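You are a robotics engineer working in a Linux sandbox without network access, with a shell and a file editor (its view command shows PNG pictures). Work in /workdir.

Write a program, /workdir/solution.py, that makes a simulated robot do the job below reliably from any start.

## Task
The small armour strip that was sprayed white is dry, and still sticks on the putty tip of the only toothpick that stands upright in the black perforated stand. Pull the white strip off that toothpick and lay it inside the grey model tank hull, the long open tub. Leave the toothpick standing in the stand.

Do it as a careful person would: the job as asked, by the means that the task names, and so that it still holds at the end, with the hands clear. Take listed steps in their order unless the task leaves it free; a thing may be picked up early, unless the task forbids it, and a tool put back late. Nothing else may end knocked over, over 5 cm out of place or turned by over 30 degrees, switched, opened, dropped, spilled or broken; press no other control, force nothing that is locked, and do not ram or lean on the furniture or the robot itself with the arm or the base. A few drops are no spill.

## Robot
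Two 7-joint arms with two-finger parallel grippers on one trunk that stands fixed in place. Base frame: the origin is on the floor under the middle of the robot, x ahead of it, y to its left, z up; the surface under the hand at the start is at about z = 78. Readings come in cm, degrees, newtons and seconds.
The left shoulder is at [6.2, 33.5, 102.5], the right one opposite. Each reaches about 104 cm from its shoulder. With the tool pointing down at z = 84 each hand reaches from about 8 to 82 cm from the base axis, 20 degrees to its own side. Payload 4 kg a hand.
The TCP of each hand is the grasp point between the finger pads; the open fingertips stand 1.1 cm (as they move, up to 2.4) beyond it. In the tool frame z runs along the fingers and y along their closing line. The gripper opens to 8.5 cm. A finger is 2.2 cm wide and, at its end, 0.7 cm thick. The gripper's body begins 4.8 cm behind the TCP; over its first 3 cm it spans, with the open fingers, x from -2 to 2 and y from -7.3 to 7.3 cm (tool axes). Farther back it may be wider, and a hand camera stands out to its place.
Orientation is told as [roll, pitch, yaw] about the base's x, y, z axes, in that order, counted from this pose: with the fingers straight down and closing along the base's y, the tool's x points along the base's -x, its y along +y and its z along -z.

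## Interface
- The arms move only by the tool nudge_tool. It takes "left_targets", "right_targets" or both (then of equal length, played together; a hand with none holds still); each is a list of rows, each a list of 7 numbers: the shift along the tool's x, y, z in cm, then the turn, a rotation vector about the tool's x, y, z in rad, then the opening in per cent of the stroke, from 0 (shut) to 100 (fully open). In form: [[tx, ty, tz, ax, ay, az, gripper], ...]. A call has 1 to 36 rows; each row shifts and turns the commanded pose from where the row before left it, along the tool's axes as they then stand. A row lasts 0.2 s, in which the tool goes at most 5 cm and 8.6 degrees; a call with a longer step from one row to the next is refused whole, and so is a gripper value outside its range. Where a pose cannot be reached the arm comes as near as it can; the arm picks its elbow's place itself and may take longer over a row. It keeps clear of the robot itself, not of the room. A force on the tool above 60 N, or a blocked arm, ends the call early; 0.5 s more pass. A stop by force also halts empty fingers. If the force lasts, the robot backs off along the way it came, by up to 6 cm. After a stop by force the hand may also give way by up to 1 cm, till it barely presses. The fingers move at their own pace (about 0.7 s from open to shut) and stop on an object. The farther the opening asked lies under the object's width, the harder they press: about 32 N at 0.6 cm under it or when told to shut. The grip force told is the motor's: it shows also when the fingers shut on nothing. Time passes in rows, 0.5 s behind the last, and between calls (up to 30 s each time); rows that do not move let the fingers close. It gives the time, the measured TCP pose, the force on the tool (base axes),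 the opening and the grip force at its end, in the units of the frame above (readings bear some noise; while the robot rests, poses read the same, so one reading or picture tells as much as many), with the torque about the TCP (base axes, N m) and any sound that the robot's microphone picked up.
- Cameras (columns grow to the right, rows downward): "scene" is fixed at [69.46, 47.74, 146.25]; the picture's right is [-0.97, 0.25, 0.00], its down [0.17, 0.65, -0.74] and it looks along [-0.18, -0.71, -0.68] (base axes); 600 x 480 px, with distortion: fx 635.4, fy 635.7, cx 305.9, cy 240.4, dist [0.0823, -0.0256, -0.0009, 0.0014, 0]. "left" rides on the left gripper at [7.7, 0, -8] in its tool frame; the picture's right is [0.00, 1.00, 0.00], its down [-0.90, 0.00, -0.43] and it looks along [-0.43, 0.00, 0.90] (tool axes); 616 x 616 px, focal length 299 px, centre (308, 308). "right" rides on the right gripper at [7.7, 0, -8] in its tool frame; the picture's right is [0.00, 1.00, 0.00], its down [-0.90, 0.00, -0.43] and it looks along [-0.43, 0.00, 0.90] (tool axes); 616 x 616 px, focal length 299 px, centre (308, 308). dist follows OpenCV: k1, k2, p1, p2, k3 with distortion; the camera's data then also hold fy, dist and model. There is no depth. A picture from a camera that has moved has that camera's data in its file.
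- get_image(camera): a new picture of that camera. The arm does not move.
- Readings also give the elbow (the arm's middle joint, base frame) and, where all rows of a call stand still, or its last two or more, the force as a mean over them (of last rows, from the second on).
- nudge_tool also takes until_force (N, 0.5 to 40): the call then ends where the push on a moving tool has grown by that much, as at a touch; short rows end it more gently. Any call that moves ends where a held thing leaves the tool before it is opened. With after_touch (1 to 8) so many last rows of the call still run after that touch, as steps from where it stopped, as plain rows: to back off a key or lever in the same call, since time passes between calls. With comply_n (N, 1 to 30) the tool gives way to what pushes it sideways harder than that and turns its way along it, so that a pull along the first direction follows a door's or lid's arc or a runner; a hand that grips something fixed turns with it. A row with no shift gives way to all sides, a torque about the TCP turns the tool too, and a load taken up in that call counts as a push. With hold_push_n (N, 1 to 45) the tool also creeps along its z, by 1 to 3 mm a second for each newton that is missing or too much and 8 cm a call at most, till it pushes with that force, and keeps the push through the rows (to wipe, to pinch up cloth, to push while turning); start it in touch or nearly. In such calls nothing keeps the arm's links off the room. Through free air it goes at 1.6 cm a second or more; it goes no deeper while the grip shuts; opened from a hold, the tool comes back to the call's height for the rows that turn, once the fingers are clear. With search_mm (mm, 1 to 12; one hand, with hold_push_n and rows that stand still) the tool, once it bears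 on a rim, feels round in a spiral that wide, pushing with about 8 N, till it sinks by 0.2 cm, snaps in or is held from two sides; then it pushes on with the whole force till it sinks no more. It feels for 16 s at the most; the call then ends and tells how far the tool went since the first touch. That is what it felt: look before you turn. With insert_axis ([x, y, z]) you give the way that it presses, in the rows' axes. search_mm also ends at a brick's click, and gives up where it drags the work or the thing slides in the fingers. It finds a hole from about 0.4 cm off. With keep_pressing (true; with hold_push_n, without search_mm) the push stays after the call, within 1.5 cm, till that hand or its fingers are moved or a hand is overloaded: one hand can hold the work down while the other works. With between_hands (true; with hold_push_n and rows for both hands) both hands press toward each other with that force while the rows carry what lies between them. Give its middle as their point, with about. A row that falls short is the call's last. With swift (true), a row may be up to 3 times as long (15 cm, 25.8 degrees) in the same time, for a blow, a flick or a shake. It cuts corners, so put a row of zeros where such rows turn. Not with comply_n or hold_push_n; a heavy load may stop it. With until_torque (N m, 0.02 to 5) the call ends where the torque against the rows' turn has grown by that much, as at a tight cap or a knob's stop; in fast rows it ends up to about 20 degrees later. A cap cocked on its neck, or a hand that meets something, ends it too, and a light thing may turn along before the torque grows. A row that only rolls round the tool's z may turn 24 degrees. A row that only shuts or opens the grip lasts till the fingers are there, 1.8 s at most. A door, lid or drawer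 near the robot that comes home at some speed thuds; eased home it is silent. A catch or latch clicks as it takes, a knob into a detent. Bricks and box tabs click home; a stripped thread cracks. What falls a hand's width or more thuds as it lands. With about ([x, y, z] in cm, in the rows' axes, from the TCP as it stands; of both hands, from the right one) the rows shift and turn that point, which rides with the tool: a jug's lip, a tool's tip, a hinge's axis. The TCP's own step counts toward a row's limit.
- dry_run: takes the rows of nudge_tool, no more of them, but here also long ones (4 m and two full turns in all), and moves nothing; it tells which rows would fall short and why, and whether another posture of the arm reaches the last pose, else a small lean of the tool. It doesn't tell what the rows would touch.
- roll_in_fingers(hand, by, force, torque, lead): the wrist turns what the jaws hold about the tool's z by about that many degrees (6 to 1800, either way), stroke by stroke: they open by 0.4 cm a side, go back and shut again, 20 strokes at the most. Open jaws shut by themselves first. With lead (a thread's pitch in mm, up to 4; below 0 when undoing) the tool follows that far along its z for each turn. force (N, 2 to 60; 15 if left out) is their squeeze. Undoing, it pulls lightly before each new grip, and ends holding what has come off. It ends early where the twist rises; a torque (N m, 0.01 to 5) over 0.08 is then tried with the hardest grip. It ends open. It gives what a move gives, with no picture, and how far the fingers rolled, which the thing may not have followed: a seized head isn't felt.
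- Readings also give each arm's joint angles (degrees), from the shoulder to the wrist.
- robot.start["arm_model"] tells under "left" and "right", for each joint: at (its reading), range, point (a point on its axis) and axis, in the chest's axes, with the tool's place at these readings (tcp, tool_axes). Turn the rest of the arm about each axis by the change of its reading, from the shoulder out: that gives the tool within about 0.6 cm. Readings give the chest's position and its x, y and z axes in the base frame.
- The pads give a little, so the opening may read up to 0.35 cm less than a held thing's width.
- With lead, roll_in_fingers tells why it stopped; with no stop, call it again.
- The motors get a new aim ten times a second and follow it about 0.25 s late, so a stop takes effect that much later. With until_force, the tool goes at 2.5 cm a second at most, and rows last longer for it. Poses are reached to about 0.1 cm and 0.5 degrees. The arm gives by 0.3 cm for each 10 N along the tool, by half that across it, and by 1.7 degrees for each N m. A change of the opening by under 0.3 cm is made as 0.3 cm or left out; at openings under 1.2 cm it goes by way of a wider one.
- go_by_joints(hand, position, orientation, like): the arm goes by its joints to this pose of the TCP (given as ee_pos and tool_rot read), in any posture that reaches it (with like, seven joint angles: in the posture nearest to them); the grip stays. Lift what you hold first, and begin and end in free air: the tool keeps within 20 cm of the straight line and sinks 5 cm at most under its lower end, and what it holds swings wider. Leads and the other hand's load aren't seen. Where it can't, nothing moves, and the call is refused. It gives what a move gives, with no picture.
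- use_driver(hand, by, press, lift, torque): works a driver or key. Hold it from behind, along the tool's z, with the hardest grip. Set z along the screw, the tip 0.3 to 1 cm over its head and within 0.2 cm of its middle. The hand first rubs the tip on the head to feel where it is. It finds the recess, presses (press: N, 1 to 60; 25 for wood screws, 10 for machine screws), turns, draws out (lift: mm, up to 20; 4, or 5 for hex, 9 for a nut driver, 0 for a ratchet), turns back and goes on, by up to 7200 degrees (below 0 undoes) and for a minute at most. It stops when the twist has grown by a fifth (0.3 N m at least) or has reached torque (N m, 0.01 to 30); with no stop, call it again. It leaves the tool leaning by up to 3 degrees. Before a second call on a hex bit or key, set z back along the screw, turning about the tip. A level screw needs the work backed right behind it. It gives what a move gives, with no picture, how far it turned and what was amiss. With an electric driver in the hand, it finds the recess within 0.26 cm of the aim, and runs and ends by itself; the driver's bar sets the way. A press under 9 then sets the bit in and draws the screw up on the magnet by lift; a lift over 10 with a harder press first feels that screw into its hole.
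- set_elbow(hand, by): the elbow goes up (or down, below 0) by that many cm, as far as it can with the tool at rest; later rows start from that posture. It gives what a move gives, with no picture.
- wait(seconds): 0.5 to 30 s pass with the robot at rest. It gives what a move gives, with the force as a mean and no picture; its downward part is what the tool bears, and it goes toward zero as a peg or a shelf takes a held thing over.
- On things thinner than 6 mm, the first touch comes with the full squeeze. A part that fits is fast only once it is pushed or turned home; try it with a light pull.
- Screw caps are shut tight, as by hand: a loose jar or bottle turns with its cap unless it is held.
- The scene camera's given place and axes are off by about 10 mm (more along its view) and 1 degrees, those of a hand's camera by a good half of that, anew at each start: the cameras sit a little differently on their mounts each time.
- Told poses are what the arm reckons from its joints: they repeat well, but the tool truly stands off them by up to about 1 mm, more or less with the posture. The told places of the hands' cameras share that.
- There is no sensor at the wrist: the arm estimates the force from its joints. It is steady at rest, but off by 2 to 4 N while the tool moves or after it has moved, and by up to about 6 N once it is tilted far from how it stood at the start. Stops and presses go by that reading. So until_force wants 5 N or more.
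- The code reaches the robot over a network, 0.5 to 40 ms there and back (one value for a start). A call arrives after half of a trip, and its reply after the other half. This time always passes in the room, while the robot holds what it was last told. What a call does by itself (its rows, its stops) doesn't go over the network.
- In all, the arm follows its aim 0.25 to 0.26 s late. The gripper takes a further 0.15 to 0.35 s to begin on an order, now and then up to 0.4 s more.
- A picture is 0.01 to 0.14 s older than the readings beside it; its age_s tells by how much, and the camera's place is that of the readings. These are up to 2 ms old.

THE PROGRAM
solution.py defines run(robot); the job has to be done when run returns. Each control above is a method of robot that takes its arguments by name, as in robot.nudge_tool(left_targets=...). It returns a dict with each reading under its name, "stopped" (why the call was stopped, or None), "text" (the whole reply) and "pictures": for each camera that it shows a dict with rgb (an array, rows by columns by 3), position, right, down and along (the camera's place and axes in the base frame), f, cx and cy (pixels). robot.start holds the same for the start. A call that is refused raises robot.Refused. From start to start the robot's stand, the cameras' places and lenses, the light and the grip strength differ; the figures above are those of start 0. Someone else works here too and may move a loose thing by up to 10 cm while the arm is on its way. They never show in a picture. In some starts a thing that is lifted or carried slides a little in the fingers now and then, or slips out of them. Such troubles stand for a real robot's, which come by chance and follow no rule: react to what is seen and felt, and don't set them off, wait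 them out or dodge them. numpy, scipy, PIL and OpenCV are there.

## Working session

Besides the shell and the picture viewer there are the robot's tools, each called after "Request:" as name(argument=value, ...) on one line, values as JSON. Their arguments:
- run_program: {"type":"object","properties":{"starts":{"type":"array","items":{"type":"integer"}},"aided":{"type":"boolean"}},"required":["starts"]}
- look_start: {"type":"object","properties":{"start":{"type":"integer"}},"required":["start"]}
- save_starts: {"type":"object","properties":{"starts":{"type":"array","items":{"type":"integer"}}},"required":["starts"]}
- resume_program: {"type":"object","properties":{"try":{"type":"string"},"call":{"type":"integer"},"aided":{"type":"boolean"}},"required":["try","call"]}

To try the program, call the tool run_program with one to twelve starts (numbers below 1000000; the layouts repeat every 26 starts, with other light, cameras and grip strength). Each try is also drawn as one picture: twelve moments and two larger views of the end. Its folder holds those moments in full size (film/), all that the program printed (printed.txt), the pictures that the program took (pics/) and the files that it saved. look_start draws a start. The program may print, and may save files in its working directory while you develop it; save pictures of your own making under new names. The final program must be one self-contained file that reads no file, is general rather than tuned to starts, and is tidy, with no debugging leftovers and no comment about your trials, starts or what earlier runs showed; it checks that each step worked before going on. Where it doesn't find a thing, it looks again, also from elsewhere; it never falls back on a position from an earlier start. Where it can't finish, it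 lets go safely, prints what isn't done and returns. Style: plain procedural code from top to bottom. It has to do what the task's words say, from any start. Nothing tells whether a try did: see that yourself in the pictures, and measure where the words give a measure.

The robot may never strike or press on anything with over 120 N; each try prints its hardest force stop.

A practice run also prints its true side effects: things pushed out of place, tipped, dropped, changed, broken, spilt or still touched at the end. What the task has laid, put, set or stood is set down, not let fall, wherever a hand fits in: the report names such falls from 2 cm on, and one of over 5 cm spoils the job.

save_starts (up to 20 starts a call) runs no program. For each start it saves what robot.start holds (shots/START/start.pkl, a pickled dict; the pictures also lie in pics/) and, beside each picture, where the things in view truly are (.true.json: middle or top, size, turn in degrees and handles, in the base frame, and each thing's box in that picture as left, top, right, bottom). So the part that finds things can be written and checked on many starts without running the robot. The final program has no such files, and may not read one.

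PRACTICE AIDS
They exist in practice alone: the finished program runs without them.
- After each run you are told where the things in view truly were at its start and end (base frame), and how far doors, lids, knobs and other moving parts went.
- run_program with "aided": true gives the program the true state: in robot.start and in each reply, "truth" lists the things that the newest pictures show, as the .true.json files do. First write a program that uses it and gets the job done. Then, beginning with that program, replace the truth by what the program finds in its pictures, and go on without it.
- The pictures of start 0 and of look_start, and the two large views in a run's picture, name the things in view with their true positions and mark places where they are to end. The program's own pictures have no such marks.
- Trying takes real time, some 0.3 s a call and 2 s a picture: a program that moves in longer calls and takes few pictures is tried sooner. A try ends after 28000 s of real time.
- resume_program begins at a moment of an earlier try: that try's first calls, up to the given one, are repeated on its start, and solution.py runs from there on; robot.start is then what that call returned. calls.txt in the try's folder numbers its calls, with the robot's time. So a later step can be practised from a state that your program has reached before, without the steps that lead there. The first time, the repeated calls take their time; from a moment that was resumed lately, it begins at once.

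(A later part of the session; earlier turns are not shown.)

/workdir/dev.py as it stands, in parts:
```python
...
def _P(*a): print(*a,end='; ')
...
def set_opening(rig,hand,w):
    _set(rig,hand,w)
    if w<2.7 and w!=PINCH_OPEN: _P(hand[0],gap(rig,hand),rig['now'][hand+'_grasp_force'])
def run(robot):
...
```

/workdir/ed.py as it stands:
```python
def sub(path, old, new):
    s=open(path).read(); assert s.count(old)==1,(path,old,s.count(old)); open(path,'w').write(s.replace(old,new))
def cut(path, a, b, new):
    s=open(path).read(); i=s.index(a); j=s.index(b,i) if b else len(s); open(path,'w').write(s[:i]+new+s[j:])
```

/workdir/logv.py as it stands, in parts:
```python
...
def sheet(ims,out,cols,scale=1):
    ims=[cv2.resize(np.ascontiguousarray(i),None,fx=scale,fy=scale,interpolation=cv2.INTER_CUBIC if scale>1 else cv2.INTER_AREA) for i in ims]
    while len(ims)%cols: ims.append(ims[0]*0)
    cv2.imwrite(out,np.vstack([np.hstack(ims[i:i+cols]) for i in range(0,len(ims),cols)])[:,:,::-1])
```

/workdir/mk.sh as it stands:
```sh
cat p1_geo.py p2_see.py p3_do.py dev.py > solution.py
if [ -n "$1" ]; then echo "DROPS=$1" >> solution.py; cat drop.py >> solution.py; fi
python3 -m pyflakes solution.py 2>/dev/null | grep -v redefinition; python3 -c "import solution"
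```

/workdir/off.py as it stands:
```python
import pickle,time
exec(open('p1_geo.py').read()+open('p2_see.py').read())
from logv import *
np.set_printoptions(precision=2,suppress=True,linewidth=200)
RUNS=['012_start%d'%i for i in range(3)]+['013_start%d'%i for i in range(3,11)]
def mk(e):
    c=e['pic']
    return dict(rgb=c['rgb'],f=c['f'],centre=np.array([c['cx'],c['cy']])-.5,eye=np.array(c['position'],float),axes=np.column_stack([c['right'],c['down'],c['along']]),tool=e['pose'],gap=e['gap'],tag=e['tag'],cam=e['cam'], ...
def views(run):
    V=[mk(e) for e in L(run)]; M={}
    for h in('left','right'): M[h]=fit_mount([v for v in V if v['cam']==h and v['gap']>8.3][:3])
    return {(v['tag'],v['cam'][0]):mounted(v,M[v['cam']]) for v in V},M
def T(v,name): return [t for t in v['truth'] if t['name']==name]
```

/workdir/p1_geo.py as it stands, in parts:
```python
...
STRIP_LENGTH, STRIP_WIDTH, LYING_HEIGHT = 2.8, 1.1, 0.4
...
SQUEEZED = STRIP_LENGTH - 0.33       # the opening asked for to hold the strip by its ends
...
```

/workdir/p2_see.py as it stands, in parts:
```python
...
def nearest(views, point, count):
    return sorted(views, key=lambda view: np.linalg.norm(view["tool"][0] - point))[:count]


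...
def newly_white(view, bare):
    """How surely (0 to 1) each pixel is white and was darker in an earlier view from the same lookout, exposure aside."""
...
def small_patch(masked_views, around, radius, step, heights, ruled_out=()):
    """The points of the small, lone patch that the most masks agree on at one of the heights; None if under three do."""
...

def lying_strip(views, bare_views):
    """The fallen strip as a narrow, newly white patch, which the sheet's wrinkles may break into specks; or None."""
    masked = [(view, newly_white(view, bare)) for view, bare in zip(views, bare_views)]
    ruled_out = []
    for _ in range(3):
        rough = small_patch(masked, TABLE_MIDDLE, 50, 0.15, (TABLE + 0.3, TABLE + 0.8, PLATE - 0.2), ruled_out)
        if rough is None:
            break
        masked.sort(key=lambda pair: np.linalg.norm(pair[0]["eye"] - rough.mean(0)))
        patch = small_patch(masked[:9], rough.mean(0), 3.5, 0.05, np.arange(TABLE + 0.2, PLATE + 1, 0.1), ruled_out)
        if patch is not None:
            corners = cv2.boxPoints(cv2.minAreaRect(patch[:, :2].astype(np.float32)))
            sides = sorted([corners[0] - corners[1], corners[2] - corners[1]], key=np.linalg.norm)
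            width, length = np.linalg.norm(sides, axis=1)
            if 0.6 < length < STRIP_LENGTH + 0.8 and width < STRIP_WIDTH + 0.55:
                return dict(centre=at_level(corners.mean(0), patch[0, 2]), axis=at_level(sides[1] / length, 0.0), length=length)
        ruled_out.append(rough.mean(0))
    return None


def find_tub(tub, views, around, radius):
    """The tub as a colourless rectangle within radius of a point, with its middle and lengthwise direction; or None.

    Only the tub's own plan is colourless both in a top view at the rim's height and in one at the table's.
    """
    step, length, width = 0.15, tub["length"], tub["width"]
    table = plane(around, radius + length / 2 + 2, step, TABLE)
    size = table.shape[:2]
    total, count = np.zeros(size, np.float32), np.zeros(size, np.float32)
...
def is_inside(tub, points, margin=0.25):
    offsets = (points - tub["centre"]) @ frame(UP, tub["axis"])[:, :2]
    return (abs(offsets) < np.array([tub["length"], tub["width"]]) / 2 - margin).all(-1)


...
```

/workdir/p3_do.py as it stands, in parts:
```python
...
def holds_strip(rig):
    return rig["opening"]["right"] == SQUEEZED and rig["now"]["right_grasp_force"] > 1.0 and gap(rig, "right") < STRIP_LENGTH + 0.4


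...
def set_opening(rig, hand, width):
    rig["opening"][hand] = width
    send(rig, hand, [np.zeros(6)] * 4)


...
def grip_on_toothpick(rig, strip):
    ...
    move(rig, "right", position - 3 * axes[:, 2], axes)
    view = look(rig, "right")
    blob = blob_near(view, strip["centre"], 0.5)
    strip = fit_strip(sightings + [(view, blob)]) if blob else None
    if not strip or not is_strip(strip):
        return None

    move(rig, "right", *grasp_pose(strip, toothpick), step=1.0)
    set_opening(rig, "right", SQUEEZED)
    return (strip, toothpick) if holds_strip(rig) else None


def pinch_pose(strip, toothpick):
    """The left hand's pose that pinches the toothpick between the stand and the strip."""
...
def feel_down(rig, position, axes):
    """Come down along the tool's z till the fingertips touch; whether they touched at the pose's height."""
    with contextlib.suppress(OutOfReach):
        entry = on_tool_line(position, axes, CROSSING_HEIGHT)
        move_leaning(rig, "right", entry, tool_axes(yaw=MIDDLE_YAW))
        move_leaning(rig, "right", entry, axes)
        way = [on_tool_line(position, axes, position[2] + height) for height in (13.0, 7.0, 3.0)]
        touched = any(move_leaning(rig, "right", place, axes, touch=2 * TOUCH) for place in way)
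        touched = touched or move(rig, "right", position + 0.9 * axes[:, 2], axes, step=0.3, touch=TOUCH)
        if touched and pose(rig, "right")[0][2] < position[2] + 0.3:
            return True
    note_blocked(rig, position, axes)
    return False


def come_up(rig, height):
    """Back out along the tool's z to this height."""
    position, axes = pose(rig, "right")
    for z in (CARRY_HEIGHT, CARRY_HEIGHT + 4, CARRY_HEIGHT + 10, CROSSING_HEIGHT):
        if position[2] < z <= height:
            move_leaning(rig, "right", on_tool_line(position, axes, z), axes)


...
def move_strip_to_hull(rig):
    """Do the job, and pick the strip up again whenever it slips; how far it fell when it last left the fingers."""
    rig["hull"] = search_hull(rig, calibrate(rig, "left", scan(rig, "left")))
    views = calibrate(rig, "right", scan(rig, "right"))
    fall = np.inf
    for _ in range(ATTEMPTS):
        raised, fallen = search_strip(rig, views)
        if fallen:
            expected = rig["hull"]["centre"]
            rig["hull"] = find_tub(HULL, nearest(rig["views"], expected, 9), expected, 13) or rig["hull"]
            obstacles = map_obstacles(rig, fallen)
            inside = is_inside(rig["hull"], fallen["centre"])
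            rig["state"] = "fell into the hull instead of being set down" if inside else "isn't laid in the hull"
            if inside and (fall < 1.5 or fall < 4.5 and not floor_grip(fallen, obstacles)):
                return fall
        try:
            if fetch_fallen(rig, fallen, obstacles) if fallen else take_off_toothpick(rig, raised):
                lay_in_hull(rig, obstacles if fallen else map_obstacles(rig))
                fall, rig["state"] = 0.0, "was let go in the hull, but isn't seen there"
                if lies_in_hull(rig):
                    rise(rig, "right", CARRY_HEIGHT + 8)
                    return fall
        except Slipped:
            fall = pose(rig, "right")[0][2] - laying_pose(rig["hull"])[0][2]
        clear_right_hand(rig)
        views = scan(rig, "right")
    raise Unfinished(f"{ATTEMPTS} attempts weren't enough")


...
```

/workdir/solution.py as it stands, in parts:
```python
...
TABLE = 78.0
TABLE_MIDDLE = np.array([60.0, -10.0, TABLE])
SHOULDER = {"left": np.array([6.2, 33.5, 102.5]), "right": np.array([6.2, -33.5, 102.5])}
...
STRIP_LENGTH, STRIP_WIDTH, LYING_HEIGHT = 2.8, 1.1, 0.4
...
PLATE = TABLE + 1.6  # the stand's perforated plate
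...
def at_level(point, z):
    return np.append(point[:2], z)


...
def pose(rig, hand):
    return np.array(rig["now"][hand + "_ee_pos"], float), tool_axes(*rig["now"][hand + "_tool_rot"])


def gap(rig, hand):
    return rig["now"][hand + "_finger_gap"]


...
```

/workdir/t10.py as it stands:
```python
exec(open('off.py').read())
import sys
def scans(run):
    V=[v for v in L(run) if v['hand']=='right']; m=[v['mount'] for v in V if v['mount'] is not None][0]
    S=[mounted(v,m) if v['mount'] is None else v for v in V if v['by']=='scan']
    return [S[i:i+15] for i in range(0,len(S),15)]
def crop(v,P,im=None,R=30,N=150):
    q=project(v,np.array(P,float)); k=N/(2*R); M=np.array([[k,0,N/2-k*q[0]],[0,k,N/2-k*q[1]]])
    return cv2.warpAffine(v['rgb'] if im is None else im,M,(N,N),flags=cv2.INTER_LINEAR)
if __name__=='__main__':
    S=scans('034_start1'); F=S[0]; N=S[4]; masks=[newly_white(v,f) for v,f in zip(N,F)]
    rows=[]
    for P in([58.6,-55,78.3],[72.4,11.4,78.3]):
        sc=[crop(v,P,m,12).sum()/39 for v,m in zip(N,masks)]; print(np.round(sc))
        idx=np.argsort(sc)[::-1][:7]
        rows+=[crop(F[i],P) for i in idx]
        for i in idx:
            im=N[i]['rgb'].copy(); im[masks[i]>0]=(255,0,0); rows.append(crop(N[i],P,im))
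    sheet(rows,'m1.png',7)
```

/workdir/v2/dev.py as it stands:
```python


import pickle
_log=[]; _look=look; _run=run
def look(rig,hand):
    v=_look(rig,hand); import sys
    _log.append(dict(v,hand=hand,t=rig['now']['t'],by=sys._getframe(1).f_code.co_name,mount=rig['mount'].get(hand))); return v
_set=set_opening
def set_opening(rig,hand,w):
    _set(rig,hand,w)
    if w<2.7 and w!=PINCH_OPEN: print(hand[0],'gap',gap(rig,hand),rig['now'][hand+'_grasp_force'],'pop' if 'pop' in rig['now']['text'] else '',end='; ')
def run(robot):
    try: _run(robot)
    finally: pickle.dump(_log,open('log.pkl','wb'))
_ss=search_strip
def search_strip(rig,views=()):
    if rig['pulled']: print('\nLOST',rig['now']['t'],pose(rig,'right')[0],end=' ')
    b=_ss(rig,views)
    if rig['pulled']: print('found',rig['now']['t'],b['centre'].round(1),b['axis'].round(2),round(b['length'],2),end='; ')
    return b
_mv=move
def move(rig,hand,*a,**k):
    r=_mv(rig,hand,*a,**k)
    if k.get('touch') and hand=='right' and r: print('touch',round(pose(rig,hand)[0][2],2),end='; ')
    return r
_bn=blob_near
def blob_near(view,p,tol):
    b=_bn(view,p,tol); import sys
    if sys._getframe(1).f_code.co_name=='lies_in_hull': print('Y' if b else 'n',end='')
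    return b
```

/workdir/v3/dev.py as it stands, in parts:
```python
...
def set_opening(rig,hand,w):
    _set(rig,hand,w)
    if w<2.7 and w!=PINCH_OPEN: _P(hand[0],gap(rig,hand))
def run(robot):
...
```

Request:
run_program(starts=[0,4], aided=true)

```text
start 0: the program ran to its end; ended at 1126 s after 769 calls; force stops 0; side effects: none; picture: runs/037_start0/film.png
truly, at the start (base frame, cm): toothpick with putty middle [74.5, -21.9, 81.3], turned -10.0 degrees; airbrush needle stop middle [54.5, -10.5, 93.9], turned to 0.0 degrees (shut 0.0, open 270.0); airbrush trigger middle [60.5, -4.7, 92.0], turned to -0.0 degrees (shut 0.0, open 22.0); airbrush middle [59.1, -5.5, 90.8], turned -134.0 degrees; braided air hose middle [57.3, -33.0, 79.9]; model stowage box middle [56.0, 20.0, 79.0], turned -80.0 degrees; airbrush cup lid middle [63.0, -22.5, 78.5], turned -90.0 degrees; airbrush holder middle [57.7, -8.6, 85.2], turned -90.0 degrees; toothpick with putty middle [64.9, 1.1, 78.3], turned 59.0 degrees; long side armour plate middle [55.3, 26.9, 78.2], turned -84.0 degrees; painted armour strip middle [73.4, -21.6, 84.3], turned -10.0 degrees; model tank hull middle [68.0, 12.4, 79.6], turned -90.0 degrees; mixing cup middle [64.0, 23.5, 80.0], turned -90.0 degrees; small bent armour plate middle [67.4, -0.9, 78.5], turned 59.0 degrees; spray-out pot middle [73.0, -33.0, 82.3], turned -90.0 degrees; perforated parts stand middle [72.0, -19.4, 79.2], turned -90.0 degrees
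truly, at the end (base frame, cm): toothpick with putty middle [74.4, -21.8, 81.3], turned -11.0 degrees; model tank hull middle [68.0, 12.4, 79.6], turned -90.0 degrees; painted armour strip middle [68.4, 10.3, 78.5], turned -90.0 degrees; airbrush trigger middle [60.5, -4.7, 92.0], turned to -0.0 degrees (shut 0.0, open 22.0); airbrush middle [59.1, -5.5, 90.8], turned -134.0 degrees; toothpick with putty middle [64.9, 1.1, 78.3], turned 59.0 degrees; small bent armour plate middle [67.4, -0.9, 78.5], turned 59.0 degrees; paint jar cap middle [72.0, 24.5, 82.6], turned -98.0 degrees; mixing cup middle [64.0, 23.5, 80.0], turned -90.0 degrees; model stowage box middle [56.0, 20.0, 79.0], turned -80.0 degrees; paint jar middle [72.0, 24.5, 80.5], turned -98.0 degrees; paint jar cap middle [73.2, 30.3, 82.6], turned -86.0 degrees; mixing cup middle [63.0, 29.5, 80.0], turned -90.0 degrees; paint jar middle [73.2, 30.3, 80.5], turned -86.0 degrees; long side armour plate middle [55.3, 26.9, 78.2], turned -84.0 degrees; airbrush holder middle [57.7, -8.6, 85.2], turned -90.0 degrees
truly, parts that move: airbrush needle stop turns from 0 (shut) to 270 (open) degrees: 0 at the start, 0 to 0 on the way, 0 at the end; airbrush trigger turns from 0 (shut) to 22 (open) degrees: -0 at the start, -0 to -0 on the way, -0 at the end; pressure knob turns from 0 (shut) to 300 (open) degrees: 150 at the start, 150 to 150 on the way, 150 at the end; shaker cup slides from 0 (shut) to 4 (open) mm: -0 at the start, -0 to -0 on the way, -0 at the end; compressor switch turns from -12 (shut) to 12 (open) degrees: 12 at the start, 12 to 12 on the way, 12 at the end; turntable platter turns from 0 (shut) to 360 (open) degrees: 0 at the start, 0 to 0 on the way, 0 at the end; extractor switch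 turns from -12 (shut) to 12 (open) degrees: -12 at the start, -12 to -12 on the way, -12 at the end; tweezers leaf turns from 0 (shut) to 5 (open) degrees: -0 at the start, -0 to -0 on the way, -0 at the end
r 2.77; l 0.18; 
t 139 [75.1 -6.3 78.3] 155 2.9; true []; grip lean [12.  0.] dz -0.04 True; r 2.77; 
t 206 [75.8  2.6 78.2] 17 3.0; true [([76.0, 2.3, 78.2], 18.0)]; by [-4.1 -4.4]; push lean [ -7. -25.] dz -0.13 True; 
t 275 [72.3 -1.2 78.2] 37 2.9; true [([72.5, -1.5, 78.2], 38.0)]; grip lean [ 8. -4.] dz 0.08 True; r 2.48; 
t 336 [72.4 -0.9 78.2] 31 2.9; true [([72.6, -1.2, 78.2], 31.0)]; by [-2.1 -8.2]; push lean [  0. -15.] dz -0.06 True; 
t 403 [71.3 -7.4 78.2] 11 2.9; true []; grip lean [-4.  0.] dz 0.06 True; r 2.77; 
t 476 [79.9  8.9 78.2] 138 3.0; true [([80.1, 8.8, 78.2], 139.0)]; grip lean [28.  0.] dz 0.02 True; r 2.74; SLIP [78.  7. 85.]; 
t 538 [79.1  8.8 78.2] 133 3.0; true [([79.3, 8.7, 78.2], 134.0)]; grip lean [28.  0.] dz 0.03 True; r 2.66; 
t 608 [75.1 13.2 78.2] 110 2.9; true [([75.4, 13.1, 78.2], 110.0)]; grip lean [28.  0.] dz 0.03 True; r 2.81; 
t 678 [78.  -8.4 78.2] 99 2.9; true []; grip lean [12.  0.] dz 0.05 True; r 2.52; 
t 739 [78.  -7.7 78.2] 101 2.9; true []; grip lean [12.  0.] dz 0.05 True; r 2.55; 
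t 802 [78.1 -7.8 78.2] 109 2.9; true []; by [-8.5 -0.7]; push lean [  0. -15.] dz -0.06 True; 
t 871 [71.1 -8.4 78.5] 92 2.6; true []; grip lean [0. 0.] dz -0.24 True; r 2.74; 
t 939 [74.  -2.5 78.2] 64 2.8; true [([74.0, -2.7, 78.2], 64.0)]; grip lean [12. -2.] dz 0.07 True; r 2.66; 
t 1011 [75.2 -5.4 78.4] 27 2.4; true []; by [-5.4 -2.7]; push lean [ -0. -15.] dz -0.27 True; 
t 1080 [70.1 -6.7 78.2] 18 2.6; true []; grip lean [-4.  0.] dz 0.07 True; r 2.74; route [75 -1 85] [68 11 85]; YYThe strip lies in the hull.

start 4: the program ran to its end; ended at 955 s after 645 calls; force stops 0; side effects: none; picture: runs/037_start4/film.png
truly, at the start (base frame, cm): toothpick with putty middle [74.5, -16.9, 81.3], turned -10.0 degrees; airbrush needle stop middle [54.5, -5.5, 93.9], turned to 0.0 degrees (shut 0.0, open 270.0); airbrush trigger middle [60.5, 0.4, 92.0], turned to -0.0 degrees (shut 0.0, open 22.0); airbrush middle [59.1, -0.5, 90.8], turned -134.0 degrees; model stowage box middle [56.0, 25.0, 79.0], turned -80.0 degrees; airbrush holder middle [57.7, -3.5, 85.2], turned -90.0 degrees; long side armour plate middle [55.3, 31.9, 78.2], turned -84.0 degrees; toothpick with putty middle [64.9, 6.1, 78.3], turned 59.0 degrees; mixing cup middle [64.0, 28.5, 80.0], turned -90.0 degrees; model tank hull middle [68.0, 17.4, 79.6], turned -90.0 degrees; braided air hose middle [57.3, -28.0, 79.9]; small bent armour plate middle [67.4, 4.1, 78.5], turned 59.0 degrees; mixing cup middle [63.0, 34.5, 80.0], turned -90.0 degrees; paint jar cap middle [72.0, 29.5, 82.6], turned -98.0 degrees; short side armour plate middle [56.3, 39.7, 78.2], turned -98.0 degrees; airbrush cup lid middle [63.0, -17.5, 78.5], turned -90.0 degrees
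truly, at the end (base frame, cm): toothpick with putty middle [74.5, -16.8, 81.3], turned -11.0 degrees; airbrush trigger middle [60.5, 0.4, 92.0], turned to -0.0 degrees (shut 0.0, open 22.0); airbrush middle [59.1, -0.5, 90.8], turned -134.0 degrees; airbrush needle stop middle [54.5, -5.5, 93.9], turned to 0.0 degrees (shut 0.0, open 270.0); model tank hull middle [68.0, 17.4, 79.6], turned -90.0 degrees; paint jar cap middle [72.0, 29.5, 82.6], turned -98.0 degrees; painted armour strip middle [73.4, 12.5, 78.2], turned 5.0 degrees; toothpick with putty middle [64.9, 6.1, 78.3], turned 59.0 degrees; small bent armour plate middle [67.4, 4.1, 78.5], turned 59.0 degrees; mixing cup middle [64.0, 28.5, 80.0], turned -90.0 degrees; paint jar middle [72.0, 29.5, 80.5], turned -98.0 degrees; model stowage box middle [56.0, 25.0, 79.0], turned -80.0 degrees; paint jar cap middle [73.2, 35.3, 82.6], turned -86.0 degrees; mixing cup middle [63.0, 34.5, 80.0], turned -90.0 degrees; paint jar middle [73.2, 35.3, 80.5], turned -86.0 degrees; airbrush holder middle [57.7, -3.5, 85.2], turned -90.0 degrees
truly, parts that move: airbrush needle stop turns from 0 (shut) to 270 (open) degrees: 0 at the start, 0 to 0 on the way, 0 at the end; airbrush trigger turns from 0 (shut) to 22 (open) degrees: -0 at the start, -0 to -0 on the way, -0 at the end; pressure knob turns from 0 (shut) to 300 (open) degrees: 150 at the start, 150 to 150 on the way, 150 at the end; compressor switch turns from -12 (shut) to 12 (open) degrees: 12 at the start, 12 to 12 on the way, 12 at the end; shaker cup slides from 0 (shut) to 4 (open) mm: -0 at the start, -0 to -0 on the way, -0 at the end; turntable platter turns from 0 (shut) to 360 (open) degrees: 0 at the start, 0 to 0 on the way, 0 at the end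; extractor switch turns from -12 (shut) to 12 (open) degrees: -12 at the start, -12 to -12 on the way, -12 at the end; tweezers leaf turns from 0 (shut) to 5 (open) degrees: -0 at the start, -0 to -0 on the way, -0 at the end
r 2.75; l 0.19; 
t 140 [74.9 -1.9 78.4] 116 2.5; true [([74.6, -2.1, 78.2], 115.0)]; grip lean [12.  0.] dz -0.14 True; r 2.64; 
t 207 [75.5  7.3 78.2] 107 2.9; true [([75.6, 7.1, 78.2], 106.0)]; grip lean [20.  0.] dz 0.03 True; r 2.53; 
t 269 [75.3  7.3 78.2] 107 2.9; true [([75.4, 7.2, 78.2], 107.0)]; grip lean [20.  0.] dz 0.07 True; r 2.64; 
t 338 [79.1 13.7 78.2] 122 2.9; true [([79.1, 13.6, 78.2], 123.0)]; grip lean [32.  0.] dz 0.03 True; r 2.72; 
t 408 [73.4 15.6 78.3] 18 2.8; true [([73.5, 15.6, 78.2], 18.0)]; by [  0.7 -11.5]; push lean [ 14. -25.] dz -0.19 False; 
t 472 [73.5 15.6 78.2] 17 2.8; true [([73.5, 15.6, 78.2], 18.0)]; by [-0.9 -3.9]; push lean [  7. -35.] dz -0.11 True; 
t 543 [73.3 15.5 78.3] 18 2.8; true [([73.3, 15.4, 78.2], 19.0)]; by [  3.6 -10.9]; push lean [ 13. -35.] dz -0.2 False; 
t 610 [73.3 15.4 78.3] 18 2.8; true [([73.3, 15.4, 78.2], 19.0)]; by [ 0.2 -4. ]; push lean [ 14. -30.] dz -0.19 True; 
t 679 [73.3 13.  78.6] 5 2.5; true [([73.4, 12.5, 78.2], 5.0)]; by [  1.  -11.5]; push lean [ 15. -20.] dz -0.48 False; 
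t 745 [73.4 13.  78.4] 5 2.5; true [([73.4, 12.5, 78.2], 5.0)]; by [  1.  -11.5]; push lean [  7. -35.] dz -0.34 False; 
t 809 [73.4 13.  78.5] 6 2.5; true [([73.4, 12.5, 78.2], 5.0)]; by [-1.  -2.3]; push lean [ -0. -35.] dz -0.42 False; 
t 876 [73.4 13.  78.5] 4 2.5; true [([73.4, 12.5, 78.2], 5.0)]; by [-1.6 -1.9]; push lean [-13. -35.] dz -0.41 False; 
t 941 [73.4 13.  78.5] 6 2.6; true [([73.4, 12.5, 78.2], 5.0)]; Not done: the strip isn't laid in the hull; it fell to [73. 13. 78.], where the hand can't get at it.
```

```bash
cd /workdir && python3 - <<'EOF'
from ed import *
sub('dev.py',"_P(hand[0],gap(rig,hand))","_P(hand[0],gap(rig,hand),rig['now'][hand+'_grasp_force'])")
EOF
bash mk.sh "[(73.5,10.6,81.3,108)]"; cat >> solution.py <<'EOF'
_mv2=move
def move(rig,hand,target,axes=None,step=3.0,touch=None):
    f0=np.array(rig['now'][hand+'_contact_force'])
    r=_mv2(rig,hand,target,axes,step,touch)
    if touch and rig['opening']['right']==0 and target[2]<85:
        p,a=pose(rig,hand)
        print('\n  ',r,p,'err',p-target,'rot',None if axes is None else np.degrees(Rotation.from_matrix(a@axes.T).as_rotvec()).round(1),'F',f0,np.array(rig['now'][hand+'_contact_force']),np.round(rig['now']['right_joint angles']),round(np.linalg.norm(p-31*a[:,2]-SHOULDER['right']),1),end='')
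    return r
ATTEMPTS=5
EOF
```

```text
(no output)
```

Request:
run_program(starts=[4], aided=true)

```text
start 4: the program ran to its end; ended at 146 s after 111 calls; force stops 0; side effects: none; picture: runs/038_start4/film.png
truly, at the start (base frame, cm): toothpick with putty middle [74.5, -16.9, 81.3], turned -10.0 degrees; airbrush needle stop middle [54.5, -5.5, 93.9], turned to 0.0 degrees (shut 0.0, open 270.0); airbrush trigger middle [60.5, 0.4, 92.0], turned to -0.0 degrees (shut 0.0, open 22.0); airbrush middle [59.1, -0.5, 90.8], turned -134.0 degrees; model stowage box middle [56.0, 25.0, 79.0], turned -80.0 degrees; airbrush holder middle [57.7, -3.5, 85.2], turned -90.0 degrees; long side armour plate middle [55.3, 31.9, 78.2], turned -84.0 degrees; toothpick with putty middle [64.9, 6.1, 78.3], turned 59.0 degrees; mixing cup middle [64.0, 28.5, 80.0], turned -90.0 degrees; model tank hull middle [68.0, 17.4, 79.6], turned -90.0 degrees; braided air hose middle [57.3, -28.0, 79.9]; small bent armour plate middle [67.4, 4.1, 78.5], turned 59.0 degrees; mixing cup middle [63.0, 34.5, 80.0], turned -90.0 degrees; paint jar cap middle [72.0, 29.5, 82.6], turned -98.0 degrees; short side armour plate middle [56.3, 39.7, 78.2], turned -98.0 degrees; airbrush cup lid middle [63.0, -17.5, 78.5], turned -90.0 degrees
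truly, at the end (base frame, cm): toothpick with putty middle [74.5, -16.9, 81.3], turned -11.0 degrees; airbrush trigger middle [60.5, 0.4, 92.0], turned to -0.0 degrees (shut 0.0, open 22.0); airbrush middle [59.1, -0.5, 90.8], turned -134.0 degrees; airbrush needle stop middle [54.5, -5.5, 93.9], turned to 0.0 degrees (shut 0.0, open 270.0); model tank hull middle [67.1, 17.5, 79.6], turned -94.0 degrees; paint jar cap middle [72.0, 29.5, 82.6], turned -98.0 degrees; painted armour strip middle [74.8, 15.0, 78.2], turned 12.0 degrees; toothpick with putty middle [64.9, 6.1, 78.3], turned 59.0 degrees; small bent armour plate middle [67.4, 4.1, 78.5], turned 59.0 degrees; mixing cup middle [64.0, 28.5, 80.0], turned -90.0 degrees; paint jar middle [72.0, 29.5, 80.5], turned -98.0 degrees; model stowage box middle [56.0, 25.0, 79.0], turned -80.0 degrees; paint jar cap middle [73.2, 35.3, 82.6], turned -86.0 degrees; mixing cup middle [63.0, 34.5, 80.0], turned -90.0 degrees; paint jar middle [73.2, 35.3, 80.5], turned -86.0 degrees; toothpick middle [88.7, 17.6, 78.6], turned -4.0 degrees
truly, parts that move: airbrush needle stop turns from 0 (shut) to 270 (open) degrees: 0 at the start, 0 to 0 on the way, 0 at the end; airbrush trigger turns from 0 (shut) to 22 (open) degrees: -0 at the start, -0 to -0 on the way, -0 at the end; pressure knob turns from 0 (shut) to 300 (open) degrees: 150 at the start, 150 to 150 on the way, 150 at the end; compressor switch turns from -12 (shut) to 12 (open) degrees: 12 at the start, 12 to 12 on the way, 12 at the end; shaker cup slides from 0 (shut) to 4 (open) mm: -0 at the start, -0 to -0 on the way, -0 at the end; turntable platter turns from 0 (shut) to 360 (open) degrees: 0 at the start, 0 to 0 on the way, 0 at the end; extractor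 switch turns from -12 (shut) to 12 (open) degrees: -12 at the start, -12 to -12 on the way, -12 at the end
r 2.75 16.3; l 0.19 36.4; 
t 141 [64.6 10.6 79.9] 87 3.6; true [([74.8, 15.0, 78.2], 12.0)]; The strip lies in the hull.
```

```bash
cd /workdir && python3 - <<'EOF'
from ed import *
cut('p2_see.py','def lying_strip','def find_tub','''def lying_strip(views, bare_views):
    """The fallen strip: a newly white patch of its size, else a smaller one, since the sheet's wrinkles may hide a part; or None."""
    masked = [(view, newly_white(view, bare)) for view, bare in zip(views, bare_views)]
    ruled_out, part = [], None
    for _ in range(4):
        rough = small_patch(masked, TABLE_MIDDLE, 50, 0.15, (TABLE + 0.3, TABLE + 0.8, PLATE - 0.2), ruled_out)
        if rough is None:
            break
        masked.sort(key=lambda pair: np.linalg.norm(pair[0]["eye"] - rough.mean(0)))
        patch = small_patch(masked[:9], rough.mean(0), 3.5, 0.05, np.arange(TABLE + 0.2, PLATE + 1, 0.1), ruled_out)
        ruled_out.append(rough.mean(0))
        if patch is None:
            continue
        corners = cv2.boxPoints(cv2.minAreaRect(patch[:, :2].astype(np.float32)))
        sides = sorted([corners[0] - corners[1], corners[2] - corners[1]], key=np.linalg.norm)
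        width, length = np.linalg.norm(sides, axis=1)
        if 0.6 < length < STRIP_LENGTH + 0.5 and width < STRIP_WIDTH + 0.55:
            strip = dict(centre=at_level(corners.mean(0), patch[0, 2]), axis=at_level(sides[1] / length, 0.0), length=length)
            if length > STRIP_LENGTH - 0.5 and width > STRIP_WIDTH - 0.5:
                return strip
            part = part or strip
    return part


''')
EOF
cat > t18.py <<'EOF'
exec(open('t10.py').read().split("if __name__")[0])
for run in sys.argv[1:]:
    S=scans(run); print(run,end=' ')
    for N in S[1:]:
        b=lying_strip(N,S[0]); print(*((b['centre'].round(1),round(np.degrees(np.arctan2(b['axis'][1],b['axis'][0]))%180),round(float(b['length']),1)) if b else ('none',)),end='; ')
    print()
EOF
python3 t18.py 038_start4 034_start1 034_start2 036_start2
bash mk.sh "[(74.2,10.6,83,108)]"; cat > dbg.py <<'EOF'
_mv2=move
def move(rig,hand,target,axes=None,step=3.0,touch=None):
    f0=np.array(rig['now'][hand+'_contact_force'])
    r=_mv2(rig,hand,target,axes,step,touch)
    if touch and rig['opening']['right']==0 and target[2]<85:
        p,a=pose(rig,hand)
        print('\n  ',r,p,'err',p-target,'rot',None if axes is None else np.degrees(Rotation.from_matrix(a@axes.T).as_rotvec()).round(1),'F',f0,np.array(rig['now'][hand+'_contact_force']),np.round(rig['now']['right_joint angles']),round(np.linalg.norm(p-31*a[:,2]-SHOULDER['right']),1),end='')
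    return r
ATTEMPTS=5
EOF
cat dbg.py >> solution.py
```

```text
038_start4 [74.8 15.2 78.2] 13 3.0; 
034_start1 [72.7 13.3 78.3] 90 2.5; [72.6 13.2 78.4] 90 2.5; [72.6 13.2 78.3] 90 2.6; [72.5 11.  78.2] 97 1.8; [72.1 11.2 78.2] 119 2.6; [72.1 11.2 78.4] 116 2.6; 
034_start2 [ 52.4 -50.4  78.2] 55 3.1; [ 52.5 -50.2  78.2] 57 3.1; [ 52.5 -50.2  78.2] 57 3.1; [ 47.1 -47.6  78.2] 87 3.1; [ 47.1 -47.5  78.2] 86 3.1; [ 41.5 -45.9  78.2] 73 3.1; [ 52.4 -29.5  78.3] 98 2.9; [ 67.2 -12.9  79.5] 92 2.9; [ 55.4 -12.9  78.2] 155 2.9; [64.6 16.4 79. ] 180 1.3; 
036_start2 [ 60.1 -12.5  78.2] 24 2.8; [ 60.2 -15.6  78.3] 37 2.8; [ 60.2 -15.5  78.2] 39 2.8; [ 60.1 -15.6  78.3] 39 2.8; [ 60.4 -16.5  78.2] 63 2.8; 
```

Request:
run_program(starts=[4], aided=true)

```text
start 4: the program ran to its end; ended at 435 s after 302 calls; force stops 0; side effects: none; picture: runs/039_start4/film.png
truly, at the start (base frame, cm): toothpick with putty middle [74.5, -16.9, 81.3], turned -10.0 degrees; airbrush needle stop middle [54.5, -5.5, 93.9], turned to 0.0 degrees (shut 0.0, open 270.0); airbrush trigger middle [60.5, 0.4, 92.0], turned to -0.0 degrees (shut 0.0, open 22.0); airbrush middle [59.1, -0.5, 90.8], turned -134.0 degrees; model stowage box middle [56.0, 25.0, 79.0], turned -80.0 degrees; airbrush holder middle [57.7, -3.5, 85.2], turned -90.0 degrees; long side armour plate middle [55.3, 31.9, 78.2], turned -84.0 degrees; toothpick with putty middle [64.9, 6.1, 78.3], turned 59.0 degrees; mixing cup middle [64.0, 28.5, 80.0], turned -90.0 degrees; model tank hull middle [68.0, 17.4, 79.6], turned -90.0 degrees; braided air hose middle [57.3, -28.0, 79.9]; small bent armour plate middle [67.4, 4.1, 78.5], turned 59.0 degrees; mixing cup middle [63.0, 34.5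, 80.0], turned -90.0 degrees; paint jar cap middle [72.0, 29.5, 82.6], turned -98.0 degrees; short side armour plate middle [56.3, 39.7, 78.2], turned -98.0 degrees; airbrush cup lid middle [63.0, -17.5, 78.5], turned -90.0 degrees
truly, at the end (base frame, cm): toothpick with putty middle [74.5, -16.9, 81.3], turned -11.0 degrees; airbrush trigger middle [60.5, 0.4, 92.0], turned to -0.0 degrees (shut 0.0, open 22.0); airbrush middle [59.1, -0.5, 90.8], turned -134.0 degrees; airbrush needle stop middle [54.5, -5.5, 93.9], turned to 0.0 degrees (shut 0.0, open 270.0); painted armour strip middle [68.7, 15.4, 78.8], turned 103.0 degrees; model tank hull middle [68.0, 17.4, 79.6], turned -90.0 degrees; paint jar cap middle [72.0, 29.5, 82.6], turned -98.0 degrees; toothpick with putty middle [64.9, 6.1, 78.3], turned 59.0 degrees; small bent armour plate middle [67.4, 4.1, 78.5], turned 59.0 degrees; mixing cup middle [64.0, 28.5, 80.0], turned -90.0 degrees; paint jar middle [72.0, 29.5, 80.5], turned -98.0 degrees; model stowage box middle [56.0, 25.0, 79.0], turned -80.0 degrees; paint jar cap middle [73.2, 35.3, 82.6], turned -86.0 degrees; mixing cup middle [63.0, 34.5, 80.0], turned -90.0 degrees; paint jar middle [73.2, 35.3, 80.5], turned -86.0 degrees; airbrush holder middle [57.7, -3.5, 85.2], turned -90.0 degrees
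truly, parts that move: airbrush needle stop turns from 0 (shut) to 270 (open) degrees: 0 at the start, 0 to 0 on the way, 0 at the end; airbrush trigger turns from 0 (shut) to 22 (open) degrees: -0 at the start, -0 to -0 on the way, -0 at the end; pressure knob turns from 0 (shut) to 300 (open) degrees: 150 at the start, 150 to 150 on the way, 150 at the end; compressor switch turns from -12 (shut) to 12 (open) degrees: 12 at the start, 12 to 12 on the way, 12 at the end; shaker cup slides from 0 (shut) to 4 (open) mm: -0 at the start, -0 to -0 on the way, -0 at the end; turntable platter turns from 0 (shut) to 360 (open) degrees: 0 at the start, 0 to 0 on the way, 0 at the end; extractor switch turns from -12 (shut) to 12 (open) degrees: -12 at the start, -12 to -12 on the way, -12 at the end; tweezers leaf turns from 0 (shut) to 5 (open) degrees: -0 at the start, -0 to -0 on the way, -0 at the end
r 2.75 16.2; l 0.19 36.1; 
t 142 [76.4 14.  78.3] 27 2.9; true [([76.5, 13.9, 78.2], 24.0)]; by [ -3.6 -10.9]; 
   False [76.15 12.96 83.49] err [-0.04  0.02 -0.07] rot [ 0.3 -0.1  0.3] F [-1.4  0.3  0.1] [-0.9 -0.5  1. ] [ 15.  71. -41.  44.  27.  40. -56.] 68.1
   True [77.63 15.07 80.36] err [ 0.01 -0.14  0.53] rot [-0.2 -0.1  0.3] F [-0.9 -0.5  1. ] [-2.8  0.4  1.5] [ 19.  77. -41.  34.  26.  43. -54.] 70.3push lean [  7. -35.] dz -0.2 True; 
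   False [74.05  4.17 80.35] err [ 0.06  0.01 -0.01] rot None F [-2.8  0.4  1.5] [-0.8  2.7  3.5] [  4.  67. -40.  63.  26.  29. -53.] 62.4
t 212 [75.   8.2 78.2] 12 2.9; true [([75.1, 8.2, 78.2], 12.0)]; by [ -0.6 -11.5]; 
   False [75.11  7.23 83.46] err [-0.05  0.02 -0.07] rot [-0.2 -0.1 -0.1] F [-0.8 -0.9  2.3] [ 0.6 -0.9  1. ] [  8.  75. -54.  39.  34.  56. -38.] 69.1
   True [75.89  9.09 80.43] err [-0.   -0.26  0.67] rot [-0.2 -0.1 -0.1] F [ 0.6 -0.9  1. ] [-2.3 -0.1  1.4] [ 12.  79. -53.  33.  33.  56. -36.] 70.3push lean [  7. -30.] dz -0.1 True; 
   False [75.39 -2.44 80.6 ] err [ 0.12 -0.05  0.17] rot None F [-2.3 -0.1  1.4] [-1.5  1.7  3.4] [ -4.  74. -55.  51.  33.  51. -33.] 66.1
t 281 [76.2 -1.7 78.5] 20 2.5; true [([76.4, -2.1, 78.2], 20.0)]; by [-8.  -2.9]; 
   False [77.13 -2.19 83.92] err [0.07 0.03 0.02] rot [-0.   0.1 -0.2] F [-1.5 -0.1  1.4] [-0.7 -0.8  0.9] [   7.   67.  -43.   45.   37.   56. -105.] 67.7
   True [78.13 -1.24 80.53] err [-0.04 -0.04  0.46] rot [-0.   0.1 -0.2] F [-0.7 -0.8  0.9] [-2.3 -0.8  1.9] [   9.   71.  -41.   42.   37.   55. -104.] 68.5push lean [ -8. -20.] dz -0.37 True; 
   False [70.17 -4.23 80.55] err [ 0.02 -0.06  0.02] rot None F [-2.3 -0.8  1.9] [0.2 1.9 0.2] [   3.   60.  -39.   70.   39.   41. -114.] 60.0
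t 351 [70.8 -5.3 78.4] 36 2.5; true [([71.1, -5.7, 78.2], 36.0)]; grip lean [ 0. -2.] dz -0.15 True; r 2.64 20.0; route [75  5 85] [68 16 85]; nnnNot done: the strip was let go in the hull, but isn't seen there; 5 attempts weren't enough.
```

```bash
cd /workdir && cat > t19.py <<'EOF'
exec(open('t10.py').read().split("if __name__")[0])
V=L('039_start4'); P=(68.7,15.4,78.8)
ims=[crop(v,P,None,70,300) for v in V if v['by']=='lies_in_hull']
S=scans('039_start4'); ims+=[crop(v,P,None,35,300) for v in nearest(S[-1],np.array(P)-[4,6,0],5)]
print(lying_strip(S[-1],S[0]))
sheet(ims,'m1.png',4)
EOF
python3 t19.py
```

```text
{'centre': array([68.56, 15.51, 78.4 ]), 'axis': array([-0.27,  0.96,  0.  ]), 'length': np.float32(2.4246006)}
```

View /workdir/m1.png

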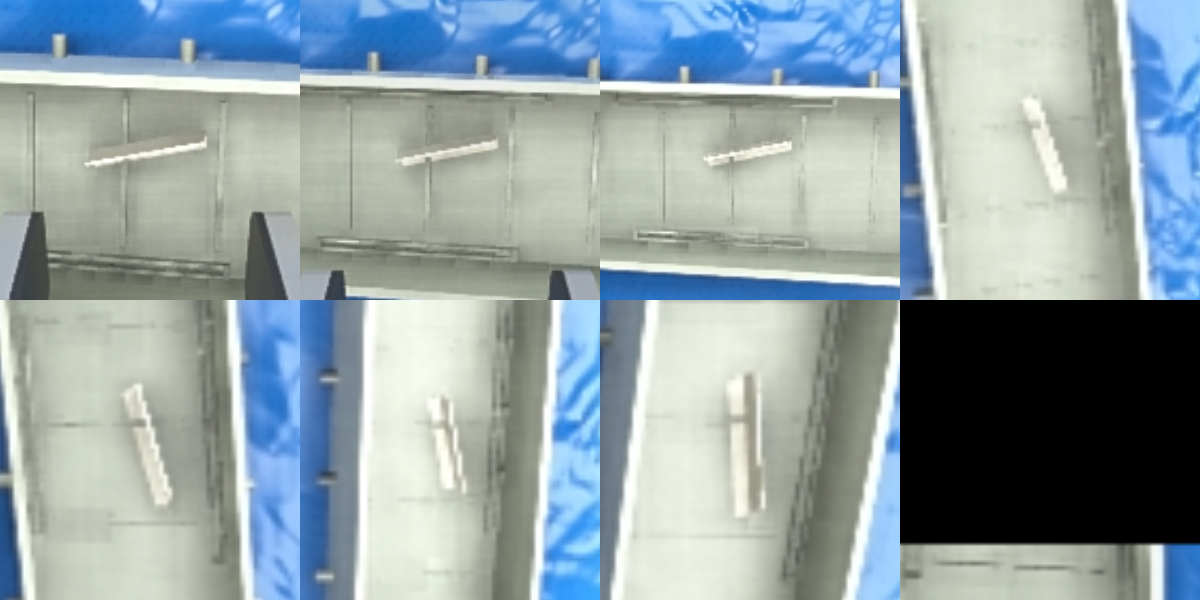

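```bash
cd /workdir && python3 - <<'EOF'
from ed import *
sub('p3_do.py','''    return rig["opening"]["right"] == SQUEEZED and rig["now"]["right_grasp_force"] > 1.0 and gap(rig, "right") < STRIP_LENGTH + 0.4''',
'''    squeezing = 0 < rig["opening"]["right"] <= SQUEEZED and rig["now"]["right_grasp_force"] > 1.0
    return squeezing and gap(rig, "right") < STRIP_LENGTH + 0.4''')
sub('p3_do.py','position + 0.9 * axes[:, 2], axes, step=0.3','position + 1.6 * axes[:, 2], axes, step=0.3')
sub('p3_do.py','''        set_opening(rig, "right", SQUEEZED)
        if holds_strip(rig):
            come_up(''','''        set_opening(rig, "right", SQUEEZED)
        if rig["now"]["right_grasp_force"] < 12:  # the very tips of the pads give more
            set_opening(rig, "right", SQUEEZED - 0.35)
        if holds_strip(rig):
            come_up(''')
sub('p3_do.py','''            inside = is_inside(rig["hull"], fallen["centre"])
''','''            inside = is_inside(rig["hull"], fallen["centre"])
            if not inside and fallen["centre"][2] < TABLE + 0.75:
                fallen["centre"][2] = TABLE + LYING_HEIGHT / 2
''')
EOF
bash mk.sh "[(78,-8,82,10),(72.5,-1,82,125),(75,2,82,17),(74,10.6,83,108),(64.4,-14,83,90),(72,-17,84,45),(75,-5,83,100)]"
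```

```text
(no output)
```

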